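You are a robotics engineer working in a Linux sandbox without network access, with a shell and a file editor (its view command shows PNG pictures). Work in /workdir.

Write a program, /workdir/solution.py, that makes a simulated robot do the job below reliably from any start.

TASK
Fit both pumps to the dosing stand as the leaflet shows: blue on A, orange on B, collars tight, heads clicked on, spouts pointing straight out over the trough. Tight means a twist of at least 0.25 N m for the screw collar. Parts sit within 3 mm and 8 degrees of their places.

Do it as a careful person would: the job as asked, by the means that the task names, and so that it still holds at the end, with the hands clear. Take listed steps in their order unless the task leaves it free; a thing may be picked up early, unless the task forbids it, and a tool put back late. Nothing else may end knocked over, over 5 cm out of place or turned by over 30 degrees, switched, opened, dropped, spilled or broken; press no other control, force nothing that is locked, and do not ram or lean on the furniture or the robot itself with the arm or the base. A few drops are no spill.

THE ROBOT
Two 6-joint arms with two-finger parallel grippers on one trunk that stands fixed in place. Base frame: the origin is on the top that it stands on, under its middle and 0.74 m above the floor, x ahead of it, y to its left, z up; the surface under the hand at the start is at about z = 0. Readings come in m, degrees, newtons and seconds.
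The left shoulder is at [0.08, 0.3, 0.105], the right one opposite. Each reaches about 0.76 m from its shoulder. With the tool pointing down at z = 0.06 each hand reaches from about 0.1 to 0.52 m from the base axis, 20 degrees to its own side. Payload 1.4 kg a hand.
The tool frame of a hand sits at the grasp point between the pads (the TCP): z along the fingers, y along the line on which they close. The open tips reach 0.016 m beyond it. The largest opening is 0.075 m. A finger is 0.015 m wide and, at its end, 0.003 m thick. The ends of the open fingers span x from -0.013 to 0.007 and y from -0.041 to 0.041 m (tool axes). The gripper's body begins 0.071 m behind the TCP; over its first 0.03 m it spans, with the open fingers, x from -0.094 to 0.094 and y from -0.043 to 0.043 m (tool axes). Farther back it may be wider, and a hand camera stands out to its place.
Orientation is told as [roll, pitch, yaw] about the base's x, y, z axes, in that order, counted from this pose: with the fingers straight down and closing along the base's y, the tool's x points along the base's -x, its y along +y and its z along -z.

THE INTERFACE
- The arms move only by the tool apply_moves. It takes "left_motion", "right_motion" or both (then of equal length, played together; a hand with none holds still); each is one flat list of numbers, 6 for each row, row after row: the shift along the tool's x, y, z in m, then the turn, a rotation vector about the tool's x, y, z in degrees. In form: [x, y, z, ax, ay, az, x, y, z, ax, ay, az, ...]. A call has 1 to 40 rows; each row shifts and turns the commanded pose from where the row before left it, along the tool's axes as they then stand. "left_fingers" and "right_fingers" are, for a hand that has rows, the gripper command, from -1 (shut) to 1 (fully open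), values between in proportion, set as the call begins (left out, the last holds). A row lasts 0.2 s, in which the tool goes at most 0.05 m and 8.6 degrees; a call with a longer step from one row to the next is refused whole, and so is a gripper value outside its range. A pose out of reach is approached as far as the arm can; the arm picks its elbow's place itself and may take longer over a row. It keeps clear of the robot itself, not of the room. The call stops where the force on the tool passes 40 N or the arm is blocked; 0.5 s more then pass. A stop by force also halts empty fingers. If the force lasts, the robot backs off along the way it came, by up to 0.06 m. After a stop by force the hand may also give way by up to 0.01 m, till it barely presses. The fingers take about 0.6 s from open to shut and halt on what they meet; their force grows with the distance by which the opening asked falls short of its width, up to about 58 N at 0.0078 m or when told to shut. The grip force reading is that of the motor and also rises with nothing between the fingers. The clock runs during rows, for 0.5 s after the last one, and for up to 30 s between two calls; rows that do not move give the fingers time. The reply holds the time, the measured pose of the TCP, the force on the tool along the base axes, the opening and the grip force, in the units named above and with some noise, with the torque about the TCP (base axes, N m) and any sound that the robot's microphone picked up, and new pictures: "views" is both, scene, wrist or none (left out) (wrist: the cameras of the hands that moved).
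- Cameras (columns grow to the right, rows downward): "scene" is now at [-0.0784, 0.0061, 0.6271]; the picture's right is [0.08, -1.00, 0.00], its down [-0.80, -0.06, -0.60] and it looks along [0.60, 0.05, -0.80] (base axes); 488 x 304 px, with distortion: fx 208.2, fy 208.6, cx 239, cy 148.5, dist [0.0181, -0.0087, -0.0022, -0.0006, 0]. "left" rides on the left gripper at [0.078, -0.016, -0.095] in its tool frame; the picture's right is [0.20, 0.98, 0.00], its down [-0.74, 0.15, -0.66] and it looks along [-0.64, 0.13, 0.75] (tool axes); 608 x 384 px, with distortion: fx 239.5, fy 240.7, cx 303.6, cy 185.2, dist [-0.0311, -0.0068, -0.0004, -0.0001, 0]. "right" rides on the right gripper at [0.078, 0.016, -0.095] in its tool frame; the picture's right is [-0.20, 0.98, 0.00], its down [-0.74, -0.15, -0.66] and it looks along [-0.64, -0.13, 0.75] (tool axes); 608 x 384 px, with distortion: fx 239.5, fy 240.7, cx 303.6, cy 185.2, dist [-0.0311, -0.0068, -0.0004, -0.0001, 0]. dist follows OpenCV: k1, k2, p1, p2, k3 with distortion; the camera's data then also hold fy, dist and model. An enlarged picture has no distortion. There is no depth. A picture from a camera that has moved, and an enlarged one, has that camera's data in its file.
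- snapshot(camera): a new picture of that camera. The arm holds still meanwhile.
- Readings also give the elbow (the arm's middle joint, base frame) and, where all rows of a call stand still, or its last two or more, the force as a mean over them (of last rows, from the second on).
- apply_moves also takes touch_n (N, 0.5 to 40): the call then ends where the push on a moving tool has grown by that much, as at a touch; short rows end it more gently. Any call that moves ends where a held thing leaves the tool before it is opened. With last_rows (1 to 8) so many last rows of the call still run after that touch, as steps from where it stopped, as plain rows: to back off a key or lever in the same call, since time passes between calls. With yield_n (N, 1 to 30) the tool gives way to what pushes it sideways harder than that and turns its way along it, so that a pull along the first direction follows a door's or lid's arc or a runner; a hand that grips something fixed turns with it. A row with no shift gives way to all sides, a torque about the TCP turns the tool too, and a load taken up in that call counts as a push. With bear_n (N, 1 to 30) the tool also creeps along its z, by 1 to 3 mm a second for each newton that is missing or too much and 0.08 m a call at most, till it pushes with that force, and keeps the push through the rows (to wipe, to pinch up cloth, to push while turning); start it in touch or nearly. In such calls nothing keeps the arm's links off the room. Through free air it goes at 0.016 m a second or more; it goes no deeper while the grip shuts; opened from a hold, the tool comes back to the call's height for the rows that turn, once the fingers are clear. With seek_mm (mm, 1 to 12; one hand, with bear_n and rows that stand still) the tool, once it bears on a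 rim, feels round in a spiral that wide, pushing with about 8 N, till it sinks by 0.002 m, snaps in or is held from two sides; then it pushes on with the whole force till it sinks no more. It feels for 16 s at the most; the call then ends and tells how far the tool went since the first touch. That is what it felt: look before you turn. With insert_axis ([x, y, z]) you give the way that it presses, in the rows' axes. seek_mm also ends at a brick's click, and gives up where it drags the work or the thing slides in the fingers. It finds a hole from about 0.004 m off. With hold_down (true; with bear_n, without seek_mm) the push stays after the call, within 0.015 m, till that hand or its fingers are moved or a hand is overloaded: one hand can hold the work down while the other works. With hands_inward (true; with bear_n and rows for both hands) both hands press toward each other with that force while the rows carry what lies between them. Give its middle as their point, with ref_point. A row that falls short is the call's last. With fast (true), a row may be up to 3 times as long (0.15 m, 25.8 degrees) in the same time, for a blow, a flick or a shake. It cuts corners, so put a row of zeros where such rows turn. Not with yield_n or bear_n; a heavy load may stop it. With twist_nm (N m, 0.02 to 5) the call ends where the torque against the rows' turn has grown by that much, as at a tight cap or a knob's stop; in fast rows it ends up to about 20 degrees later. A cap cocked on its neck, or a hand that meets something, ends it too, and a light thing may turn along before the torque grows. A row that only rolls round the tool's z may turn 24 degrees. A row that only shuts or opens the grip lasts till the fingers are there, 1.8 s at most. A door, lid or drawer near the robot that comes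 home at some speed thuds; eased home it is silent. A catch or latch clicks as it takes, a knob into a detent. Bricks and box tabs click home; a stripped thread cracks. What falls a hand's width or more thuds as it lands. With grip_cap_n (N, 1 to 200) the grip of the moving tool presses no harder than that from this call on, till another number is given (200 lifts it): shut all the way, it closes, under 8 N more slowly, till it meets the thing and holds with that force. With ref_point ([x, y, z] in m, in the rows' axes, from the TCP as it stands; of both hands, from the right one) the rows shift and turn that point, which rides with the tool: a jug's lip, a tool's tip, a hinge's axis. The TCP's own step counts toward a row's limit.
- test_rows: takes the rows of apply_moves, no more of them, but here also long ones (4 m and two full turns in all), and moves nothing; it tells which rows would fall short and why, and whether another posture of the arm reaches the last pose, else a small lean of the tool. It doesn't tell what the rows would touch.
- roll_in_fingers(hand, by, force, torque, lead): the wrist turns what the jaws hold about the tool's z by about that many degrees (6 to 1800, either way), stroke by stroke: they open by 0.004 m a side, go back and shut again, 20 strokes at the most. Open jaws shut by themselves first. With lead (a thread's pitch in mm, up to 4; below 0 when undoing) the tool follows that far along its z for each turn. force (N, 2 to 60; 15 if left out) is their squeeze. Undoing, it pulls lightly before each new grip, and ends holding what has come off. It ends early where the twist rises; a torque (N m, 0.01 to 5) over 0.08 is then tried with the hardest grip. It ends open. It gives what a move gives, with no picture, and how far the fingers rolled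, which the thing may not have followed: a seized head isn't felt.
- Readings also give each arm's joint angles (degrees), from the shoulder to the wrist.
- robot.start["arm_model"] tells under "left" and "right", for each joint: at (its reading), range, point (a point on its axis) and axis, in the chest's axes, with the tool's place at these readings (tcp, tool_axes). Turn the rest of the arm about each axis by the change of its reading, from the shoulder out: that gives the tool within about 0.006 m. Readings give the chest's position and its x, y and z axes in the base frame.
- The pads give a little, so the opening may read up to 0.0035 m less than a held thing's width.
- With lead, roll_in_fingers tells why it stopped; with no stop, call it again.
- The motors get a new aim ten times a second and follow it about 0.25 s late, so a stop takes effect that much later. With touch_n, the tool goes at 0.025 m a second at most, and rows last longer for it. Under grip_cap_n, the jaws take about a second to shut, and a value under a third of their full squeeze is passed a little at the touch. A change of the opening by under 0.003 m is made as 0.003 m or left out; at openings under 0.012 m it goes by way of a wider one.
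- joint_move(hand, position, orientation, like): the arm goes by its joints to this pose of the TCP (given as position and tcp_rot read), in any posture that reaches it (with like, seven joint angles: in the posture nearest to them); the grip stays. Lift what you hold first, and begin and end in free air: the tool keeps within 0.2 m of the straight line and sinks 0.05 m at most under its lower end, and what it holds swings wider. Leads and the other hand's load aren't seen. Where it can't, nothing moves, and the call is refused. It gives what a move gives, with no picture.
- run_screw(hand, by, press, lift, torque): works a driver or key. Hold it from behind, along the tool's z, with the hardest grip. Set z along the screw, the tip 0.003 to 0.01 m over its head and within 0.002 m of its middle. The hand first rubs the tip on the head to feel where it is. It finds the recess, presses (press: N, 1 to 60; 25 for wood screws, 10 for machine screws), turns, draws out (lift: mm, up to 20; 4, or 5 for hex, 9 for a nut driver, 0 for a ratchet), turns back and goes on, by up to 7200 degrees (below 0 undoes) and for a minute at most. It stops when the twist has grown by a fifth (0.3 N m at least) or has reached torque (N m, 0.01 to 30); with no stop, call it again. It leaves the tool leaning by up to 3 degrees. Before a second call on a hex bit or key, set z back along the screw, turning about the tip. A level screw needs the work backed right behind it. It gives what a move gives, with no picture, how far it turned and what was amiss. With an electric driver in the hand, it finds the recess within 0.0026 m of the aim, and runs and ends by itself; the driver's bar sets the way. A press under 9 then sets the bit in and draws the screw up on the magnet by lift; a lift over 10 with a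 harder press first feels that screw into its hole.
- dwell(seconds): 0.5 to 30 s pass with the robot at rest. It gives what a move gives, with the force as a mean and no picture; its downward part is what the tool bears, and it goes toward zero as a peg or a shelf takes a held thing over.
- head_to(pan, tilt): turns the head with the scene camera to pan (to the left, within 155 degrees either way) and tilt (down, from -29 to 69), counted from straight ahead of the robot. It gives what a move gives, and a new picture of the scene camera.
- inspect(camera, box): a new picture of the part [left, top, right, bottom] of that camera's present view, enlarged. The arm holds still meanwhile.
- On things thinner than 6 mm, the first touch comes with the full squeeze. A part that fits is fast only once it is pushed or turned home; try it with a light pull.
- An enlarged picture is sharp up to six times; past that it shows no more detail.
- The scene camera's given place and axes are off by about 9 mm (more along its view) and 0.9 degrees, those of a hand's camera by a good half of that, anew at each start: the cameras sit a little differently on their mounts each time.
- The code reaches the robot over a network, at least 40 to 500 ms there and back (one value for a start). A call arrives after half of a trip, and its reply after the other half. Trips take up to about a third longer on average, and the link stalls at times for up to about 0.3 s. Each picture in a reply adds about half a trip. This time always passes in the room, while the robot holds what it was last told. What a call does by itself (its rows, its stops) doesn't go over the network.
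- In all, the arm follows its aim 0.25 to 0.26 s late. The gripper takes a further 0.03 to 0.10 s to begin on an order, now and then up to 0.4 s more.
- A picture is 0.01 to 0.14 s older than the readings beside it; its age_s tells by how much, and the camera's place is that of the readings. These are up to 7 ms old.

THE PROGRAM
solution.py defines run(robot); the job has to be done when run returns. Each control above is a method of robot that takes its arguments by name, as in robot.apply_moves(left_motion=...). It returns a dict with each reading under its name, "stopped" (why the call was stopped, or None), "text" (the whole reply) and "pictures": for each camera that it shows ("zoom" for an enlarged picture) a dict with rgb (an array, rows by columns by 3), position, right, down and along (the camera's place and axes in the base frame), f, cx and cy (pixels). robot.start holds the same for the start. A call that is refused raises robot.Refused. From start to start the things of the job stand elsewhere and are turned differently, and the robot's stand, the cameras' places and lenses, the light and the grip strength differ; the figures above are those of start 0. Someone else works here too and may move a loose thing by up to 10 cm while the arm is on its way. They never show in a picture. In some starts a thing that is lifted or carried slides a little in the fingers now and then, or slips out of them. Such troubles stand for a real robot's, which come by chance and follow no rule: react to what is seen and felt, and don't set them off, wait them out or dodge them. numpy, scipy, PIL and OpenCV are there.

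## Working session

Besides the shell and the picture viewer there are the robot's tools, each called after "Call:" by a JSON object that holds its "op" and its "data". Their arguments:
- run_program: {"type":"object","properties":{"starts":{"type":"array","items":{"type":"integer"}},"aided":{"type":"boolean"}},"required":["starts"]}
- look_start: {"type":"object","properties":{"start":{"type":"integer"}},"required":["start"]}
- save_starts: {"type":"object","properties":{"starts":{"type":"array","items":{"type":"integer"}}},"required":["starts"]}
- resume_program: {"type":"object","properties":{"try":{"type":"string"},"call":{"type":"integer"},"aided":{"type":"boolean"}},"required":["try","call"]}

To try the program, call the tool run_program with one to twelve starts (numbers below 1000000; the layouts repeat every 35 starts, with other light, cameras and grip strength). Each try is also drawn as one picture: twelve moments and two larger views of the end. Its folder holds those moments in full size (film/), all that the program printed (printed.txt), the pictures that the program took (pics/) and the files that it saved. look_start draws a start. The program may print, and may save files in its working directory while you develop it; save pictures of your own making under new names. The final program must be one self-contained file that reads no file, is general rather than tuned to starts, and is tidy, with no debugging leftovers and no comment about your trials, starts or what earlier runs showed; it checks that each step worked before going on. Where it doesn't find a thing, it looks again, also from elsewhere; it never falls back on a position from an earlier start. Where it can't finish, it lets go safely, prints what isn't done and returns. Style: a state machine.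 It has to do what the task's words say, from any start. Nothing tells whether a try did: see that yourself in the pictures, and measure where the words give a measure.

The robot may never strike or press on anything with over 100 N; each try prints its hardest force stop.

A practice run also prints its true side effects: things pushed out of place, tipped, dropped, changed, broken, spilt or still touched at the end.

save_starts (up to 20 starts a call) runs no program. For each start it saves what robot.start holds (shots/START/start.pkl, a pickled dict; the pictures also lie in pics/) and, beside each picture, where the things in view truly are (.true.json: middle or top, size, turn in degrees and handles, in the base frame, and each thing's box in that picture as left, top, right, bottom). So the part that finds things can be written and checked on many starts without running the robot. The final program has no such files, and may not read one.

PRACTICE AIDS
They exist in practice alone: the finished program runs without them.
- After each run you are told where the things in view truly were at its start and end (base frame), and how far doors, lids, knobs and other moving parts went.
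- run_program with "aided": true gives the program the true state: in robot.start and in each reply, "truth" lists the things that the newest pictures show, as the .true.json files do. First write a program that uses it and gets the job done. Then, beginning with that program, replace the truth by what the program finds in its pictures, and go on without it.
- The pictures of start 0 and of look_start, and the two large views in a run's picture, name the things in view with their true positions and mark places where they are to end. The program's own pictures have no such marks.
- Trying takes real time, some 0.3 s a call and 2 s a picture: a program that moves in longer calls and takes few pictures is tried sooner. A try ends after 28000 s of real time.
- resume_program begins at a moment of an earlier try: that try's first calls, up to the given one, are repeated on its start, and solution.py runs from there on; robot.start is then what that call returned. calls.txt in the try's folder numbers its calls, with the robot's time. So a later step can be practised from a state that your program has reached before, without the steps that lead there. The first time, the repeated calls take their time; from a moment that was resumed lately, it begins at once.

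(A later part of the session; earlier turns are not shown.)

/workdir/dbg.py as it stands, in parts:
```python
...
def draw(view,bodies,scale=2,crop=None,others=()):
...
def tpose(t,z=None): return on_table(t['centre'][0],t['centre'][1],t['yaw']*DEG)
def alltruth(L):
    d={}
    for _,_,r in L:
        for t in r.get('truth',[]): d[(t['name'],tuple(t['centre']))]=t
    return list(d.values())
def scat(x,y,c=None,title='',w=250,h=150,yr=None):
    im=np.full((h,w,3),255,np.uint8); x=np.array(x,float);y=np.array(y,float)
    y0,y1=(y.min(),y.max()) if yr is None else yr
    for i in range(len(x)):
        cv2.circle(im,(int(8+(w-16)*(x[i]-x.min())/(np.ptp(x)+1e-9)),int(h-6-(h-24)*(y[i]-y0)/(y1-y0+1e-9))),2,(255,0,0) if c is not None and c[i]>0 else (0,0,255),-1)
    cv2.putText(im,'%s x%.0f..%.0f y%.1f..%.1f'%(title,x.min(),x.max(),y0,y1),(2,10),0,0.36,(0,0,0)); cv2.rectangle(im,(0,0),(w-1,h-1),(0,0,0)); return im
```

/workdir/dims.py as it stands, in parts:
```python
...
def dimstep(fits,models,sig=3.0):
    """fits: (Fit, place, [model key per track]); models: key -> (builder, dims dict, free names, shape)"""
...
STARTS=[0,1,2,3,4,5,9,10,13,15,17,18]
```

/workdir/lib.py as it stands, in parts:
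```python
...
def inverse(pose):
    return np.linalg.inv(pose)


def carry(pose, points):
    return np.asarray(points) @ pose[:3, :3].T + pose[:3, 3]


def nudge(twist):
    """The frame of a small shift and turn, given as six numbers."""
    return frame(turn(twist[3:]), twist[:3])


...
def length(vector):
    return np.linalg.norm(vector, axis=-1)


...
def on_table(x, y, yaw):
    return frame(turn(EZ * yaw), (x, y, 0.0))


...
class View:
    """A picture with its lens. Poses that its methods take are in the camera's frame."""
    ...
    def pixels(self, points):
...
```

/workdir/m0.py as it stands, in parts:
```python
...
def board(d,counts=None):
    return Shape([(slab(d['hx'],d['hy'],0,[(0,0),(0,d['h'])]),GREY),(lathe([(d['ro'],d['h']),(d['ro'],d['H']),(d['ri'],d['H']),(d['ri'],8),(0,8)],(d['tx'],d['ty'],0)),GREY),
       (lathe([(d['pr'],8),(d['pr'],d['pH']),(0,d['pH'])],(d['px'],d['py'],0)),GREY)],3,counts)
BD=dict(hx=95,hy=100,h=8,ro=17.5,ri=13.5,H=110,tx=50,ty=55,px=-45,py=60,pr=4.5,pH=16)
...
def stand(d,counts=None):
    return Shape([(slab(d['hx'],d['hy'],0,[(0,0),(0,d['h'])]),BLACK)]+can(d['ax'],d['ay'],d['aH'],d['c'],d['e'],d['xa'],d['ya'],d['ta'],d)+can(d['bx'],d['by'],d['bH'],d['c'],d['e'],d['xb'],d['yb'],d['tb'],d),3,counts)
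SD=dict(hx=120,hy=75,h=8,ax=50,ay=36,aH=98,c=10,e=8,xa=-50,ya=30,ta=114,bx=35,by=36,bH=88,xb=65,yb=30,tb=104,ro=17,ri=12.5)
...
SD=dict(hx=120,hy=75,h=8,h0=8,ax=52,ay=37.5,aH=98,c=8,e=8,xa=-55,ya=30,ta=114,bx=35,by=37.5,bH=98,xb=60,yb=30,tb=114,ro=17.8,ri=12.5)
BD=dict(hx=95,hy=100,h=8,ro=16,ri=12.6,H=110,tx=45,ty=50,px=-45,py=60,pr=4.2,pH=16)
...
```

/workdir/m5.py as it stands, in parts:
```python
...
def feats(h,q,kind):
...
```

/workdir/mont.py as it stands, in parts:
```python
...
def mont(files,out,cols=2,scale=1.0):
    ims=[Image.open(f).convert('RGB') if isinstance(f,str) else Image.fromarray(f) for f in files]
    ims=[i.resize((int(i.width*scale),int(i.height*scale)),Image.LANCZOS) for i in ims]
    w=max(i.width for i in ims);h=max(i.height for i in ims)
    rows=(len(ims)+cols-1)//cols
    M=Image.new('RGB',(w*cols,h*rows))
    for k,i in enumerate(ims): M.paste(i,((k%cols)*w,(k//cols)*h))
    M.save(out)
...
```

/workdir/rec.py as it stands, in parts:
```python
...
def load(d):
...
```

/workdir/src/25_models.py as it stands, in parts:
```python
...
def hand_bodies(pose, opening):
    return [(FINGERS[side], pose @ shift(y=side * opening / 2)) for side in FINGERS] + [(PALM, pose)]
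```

View /workdir/v/a.png

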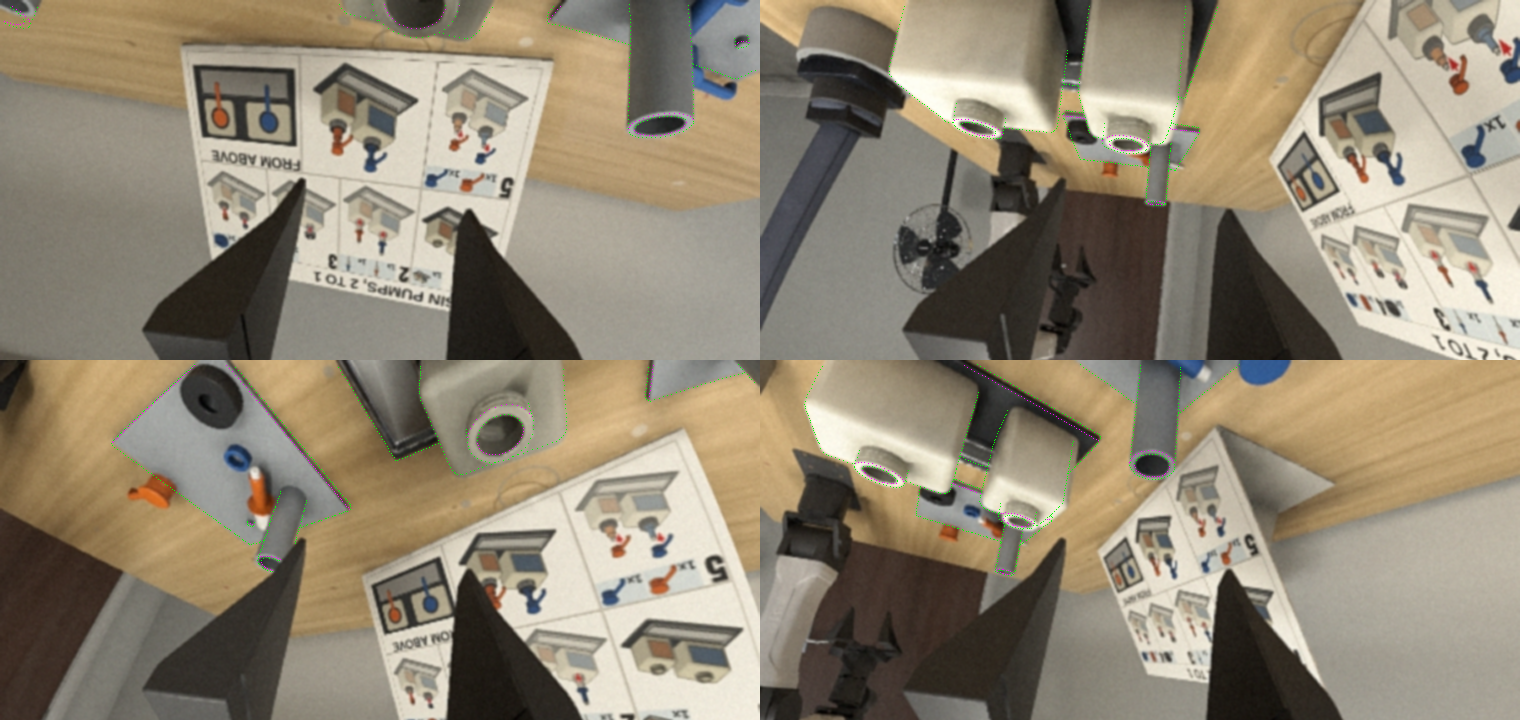

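```bash
cd /workdir; cat > m6.py <<'E'
from dims import *
from m0 import *
import pickle,kin,sys,lib
from m5 import feats
lib.PIXEL_ORIGIN=float(sys.argv[1])
out=pickle.load(open('v/handcal.pkl','rb')); SC=pickle.load(open('v/scenecal.pkl','rb'))
C={}
for s in STARTS:
    L=load(f'005_start{s}'); tr={t['name'].split()[0]:t for t in alltruth(L)}
    C[s]=([View(L[k][2]['pictures']['zoom']) for k in (4,6,7)],[tpose(tr[n]) for n in ('first','second','dosing')])
    if s<4:
        for h in kin.SIDE:
            for r in out[s,h]['res']: r['v']=View(L[r['k']][2]['pictures'][h])
def board2(d,c=None): return board({**d,'tx':-d['tx'],'px':-d['px']},c)
N=9
for it in range(N):
    fr=[n for n in BD if n not in('H',)]
    M={0:(board,BD,fr,board(BD)),1:(board2,BD,fr,board2(BD)),2:(stand,SD,[n for n in SD if n not in ('e','ta')],stand(SD))}
    fits=[]
    for s,(vs,Ps) in C.items():
        def place(x,vs=vs,Ps=Ps):
            c=inverse(vs[0].told@nudge(x[:6])); return [c@Ps[k]@on_table(*x[6+3*k:9+3*k]) for k in range(3)]
        f=Fit([(vs[k],M[k][3],[]) for k in range(3)],place,[.01]*3+[.02]*3+[.0003,.0003,.005]*3,(8,5),SC.get(s)); SC[s]=f.values
        fits.append((f,place,[0,1,2]))
        if s>3: continue
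        Ps=[Ps[k]@on_table(*f.values[6+3*k:9+3*k]) for k in range(3)]
        for h in kin.SIDE:
            o=out[s,h]; o['Ps']=Ps; R=o['res']; F=[feats(h,kin.ik(h,r['tcp']),'tb') for r in R]; w=np.ones(len(R))
            W=[inverse(r['cov']*2+np.diag([.001]*3+[.003]*3)**2) for r in R]
            for _ in range(6):
                p=np.linalg.solve(np.eye(18)+sum(a*f.T@W_@f for a,f,W_ in zip(w,F,W)),sum(a*f.T@W_@r['x'] for a,f,W_,r in zip(w,F,W,R)))
                w=np.array([1/(1+(r['x']-f@p)@W_@(r['x']-f@p)/10) for f,W_,r in zip(F,W,R)])
            hb=hand_bodies(inverse(o['Ct']),0.075)
            for r,F_ in zip(R,F):
                pl=lambda x,r=r,Ps=Ps,o=o:[inverse(r['tcp']@nudge(x)@o['Ct'])@P for P in Ps]
                f=Fit([(r['v'],M[k][3],hb) for k in range(3)],pl,[.02]*3+[.08]*3,(8,4),F_@p)
                n=sum(len(x) for x in f.hits); r.update(x=f.values,cov=f.covariance,n=n,sup=sum(x.sum() for x in f.hits)/max(n,1))
                fits.append((f,pl,[0,1,2]))
    r=dimstep(fits,M)
    if it>N-3: print(r)
for o in out.values():
    for r in o['res']: del r['v']
pickle.dump(out,open(f'v/handcal{sys.argv[1]}.pkl','wb'));pickle.dump(SC,open(f'v/scenecal{sys.argv[1]}.pkl','wb'))
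E
(python3 m6.py 0 > v/o0 & python3 m6.py 0.5 > v/o1; wait); cat v/o0 v/o1; for o in 0 0.5; do cp v/handcal$o.pkl v/handcal.pkl; python3 m5.py | head -8; done
```

```text
hx=94.39 hy=99.67 h=6.89 ro=16.34 ri=12.28 tx=44.91 ty=49.73 px=-45.25 py=60.18 pr=3.62 pH=13.84? hx=120.06 hy=74.76 h=5.10 h0=6.13? ax=52.57 ay=37.51 aH=98.23 c=9.21 xa=-56.17 ya=30.13 bx=37.50 by=37.42 bH=98.16 xb=63.98 yb=30.23 tb=113.82 ro=17.86 ri=12.34 rms nan
hx=94.39 hy=99.66 h=6.90 ro=16.34 ri=12.28 tx=44.91 ty=49.75 px=-45.24 py=60.19 pr=3.61 pH=13.84? hx=120.06 hy=74.76 h=5.09 h0=6.16? ax=52.57 ay=37.51 aH=98.23 c=9.21 xa=-56.18 ya=30.13 bx=37.50 by=37.42 bH=98.15 xb=63.98 yb=30.23 tb=113.81 ro=17.86 ri=12.34 rms nan
hx=94.41 hy=99.69 h=6.94 ro=16.34 ri=12.28 tx=44.95 ty=49.80 px=-45.25 py=60.29 pr=3.62 pH=13.76? hx=120.02 hy=74.76 h=5.12 h0=6.09? ax=52.54 ay=37.50 aH=98.23 c=9.18 xa=-56.18 ya=30.11 bx=37.49 by=37.41 bH=98.16 xb=63.94 yb=30.19 tb=113.83 ro=17.86 ri=12.34 rms nan
hx=94.41 hy=99.68 h=6.93 ro=16.34 ri=12.28 tx=44.95 ty=49.78 px=-45.24 py=60.27 pr=3.62 pH=13.77? hx=120.02 hy=74.76 h=5.11 h0=6.04? ax=52.54 ay=37.51 aH=98.23 c=9.19 xa=-56.17 ya=30.11 bx=37.49 by=37.41 bH=98.17 xb=63.96 yb=30.18 tb=113.83 ro=17.86 ri=12.34 rms nan
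(0, 'left') 14 mv 1.1 |  2.3 0.42 | t 2.7 0.35 | tb 1.0 0.25 | tbl 1.1 0.23 | tbs 1.0 0.23 | tbg 1.1 0.24 | tblsg 1.0 0.21
(0, 'right') 21 mv 1.0 |  1.6 0.26 | t 1.3 0.29 | tb 0.9 0.20 | tbl 1.2 0.20 | tbs 0.9 0.20 | tbg 0.9 0.19 | tblsg 1.1 0.19
(1, 'left') 17 mv 0.8 |  4.8 0.84 | t 3.4 0.46 | tb 1.0 0.21 | tbl 0.9 0.24 | tbs 1.1 0.22 | tbg 0.9 0.19 | tblsg 1.1 0.20
(1, 'right') 18 mv 1.1 |  2.3 0.76 | t 2.6 0.66 | tb 1.0 0.25 | tbl 0.9 0.19 | tbs 1.0 0.24 | tbg 0.9 0.21 | tblsg 0.9 0.21
(2, 'left') 9 mv 0.3 |  7.2 0.73 | t 5.2 0.60 | tb 1.4 0.24 | tbl 1.3 0.24 | tbs 1.1 0.34 | tbg 1.0 0.25 | tblsg 1.3 0.24
(2, 'right') 9 mv 0.9 |  4.7 0.61 | t 3.6 0.67 | tb 1.0 0.22 | tbl 0.7 0.33 | tbs 0.7 0.29 | tbg 0.8 0.27 | tblsg 0.9 0.38
(3, 'left') 11 mv 1.3 |  7.9 1.06 | t 7.2 0.59 | tb 1.6 0.34 | tbl 0.8 0.28 | tbs 0.9 0.30 | tbg 0.8 0.26 | tblsg 1.0 0.31
(3, 'right') 11 mv 0.6 |  4.5 0.73 | t 3.4 0.45 | tb 1.5 0.28 | tbl 1.2 0.27 | tbs 1.6 0.28 | tbg 1.3 0.21 | tblsg 1.3 0.20
(0, 'left') 14 mv 1.1 |  2.4 0.41 | t 2.8 0.34 | tb 1.0 0.25 | tbl 1.1 0.22 | tbs 0.9 0.22 | tbg 1.0 0.24 | tblsg 1.0 0.21
(0, 'right') 21 mv 1.0 |  1.3 0.27 | t 1.3 0.29 | tb 0.9 0.20 | tbl 1.1 0.23 | tbs 0.9 0.19 | tbg 0.9 0.18 | tblsg 1.0 0.19
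(1, 'left') 17 mv 0.8 |  4.6 0.77 | t 3.2 0.48 | tb 1.0 0.21 | tbl 0.8 0.22 | tbs 1.0 0.20 | tbg 0.9 0.18 | tblsg 1.0 0.20
(1, 'right') 18 mv 1.1 |  2.3 0.81 | t 2.6 0.69 | tb 1.0 0.26 | tbl 0.9 0.19 | tbs 1.0 0.26 | tbg 0.9 0.25 | tblsg 0.9 0.23
(2, 'left') 9 mv 0.3 |  7.0 0.74 | t 5.0 0.60 | tb 1.5 0.27 | tbl 1.3 0.25 | tbs 1.0 0.35 | tbg 0.9 0.26 | tblsg 1.2 0.26
(2, 'right') 9 mv 0.9 |  4.6 0.68 | t 3.6 0.66 | tb 0.9 0.23 | tbl 0.7 0.35 | tbs 0.7 0.31 | tbg 0.7 0.32 | tblsg 0.8 0.39
(3, 'left') 11 mv 1.3 |  7.7 0.98 | t 7.1 0.57 | tb 1.4 0.33 | tbl 0.9 0.27 | tbs 1.0 0.31 | tbg 0.8 0.30 | tblsg 1.0 0.33
(3, 'right') 11 mv 0.6 |  4.6 0.73 | t 3.6 0.46 | tb 1.3 0.31 | tbl 1.0 0.28 | tbs 1.7 0.29 | tbg 1.4 0.22 | tblsg 1.2 0.20/workdir/dims.py:26: RuntimeWarning: invalid value encountered in scalar divide
  H+=(B*w)@B.T-BA@AA@BA.T; g+=(B*w)@gaps-BA@AA@((A*w)@gaps-sc); ss.append(np.sqrt((odds*gaps**2).sum()/odds.sum()))
/workdir/dims.py:26: RuntimeWarning: invalid value encountered in scalar divide
  H+=(B*w)@B.T-BA@AA@BA.T; g+=(B*w)@gaps-BA@AA@((A*w)@gaps-sc); ss.append(np.sqrt((odds*gaps**2).sum()/odds.sum()))
```

```bash
cd /workdir
python3 -c "
from dbg import *
ims=[]
for s,n in [(5,'orange pump head'),(15,'orange pump head'),(18,'orange pump head'),(9,'blue pump head'),(9,'orange pump head'),(10,'blue pump head'),(9,'blue pump barrel'),(2,'orange pump barrel'),(9,'blue stroke ring'),(17,'orange stroke ring'),(4,'orange stroke ring'),(13,'screw collar')]:
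    L=load(f'005_start{s}'); t=[t for t in alltruth(L) if t['name']==n][0]; best=None
    for l in L[8:16]:
        v=View(l[2]['pictures']['zoom']); u=v.pixels(carry(inverse(v.told),t['centre'])); d=length(u-[244,154])
        if best is None or d<best[0]: best=(d,l[2]['pictures']['zoom']['rgb'])
    ims.append(cv2.resize(best[1][64:244,124:364] if 'barrel' not in n else best[1][4:304,44:444],(400,300),interpolation=cv2.INTER_CUBIC))
mont(ims,'v/a.png',4)"
```

```text
(no output)
```

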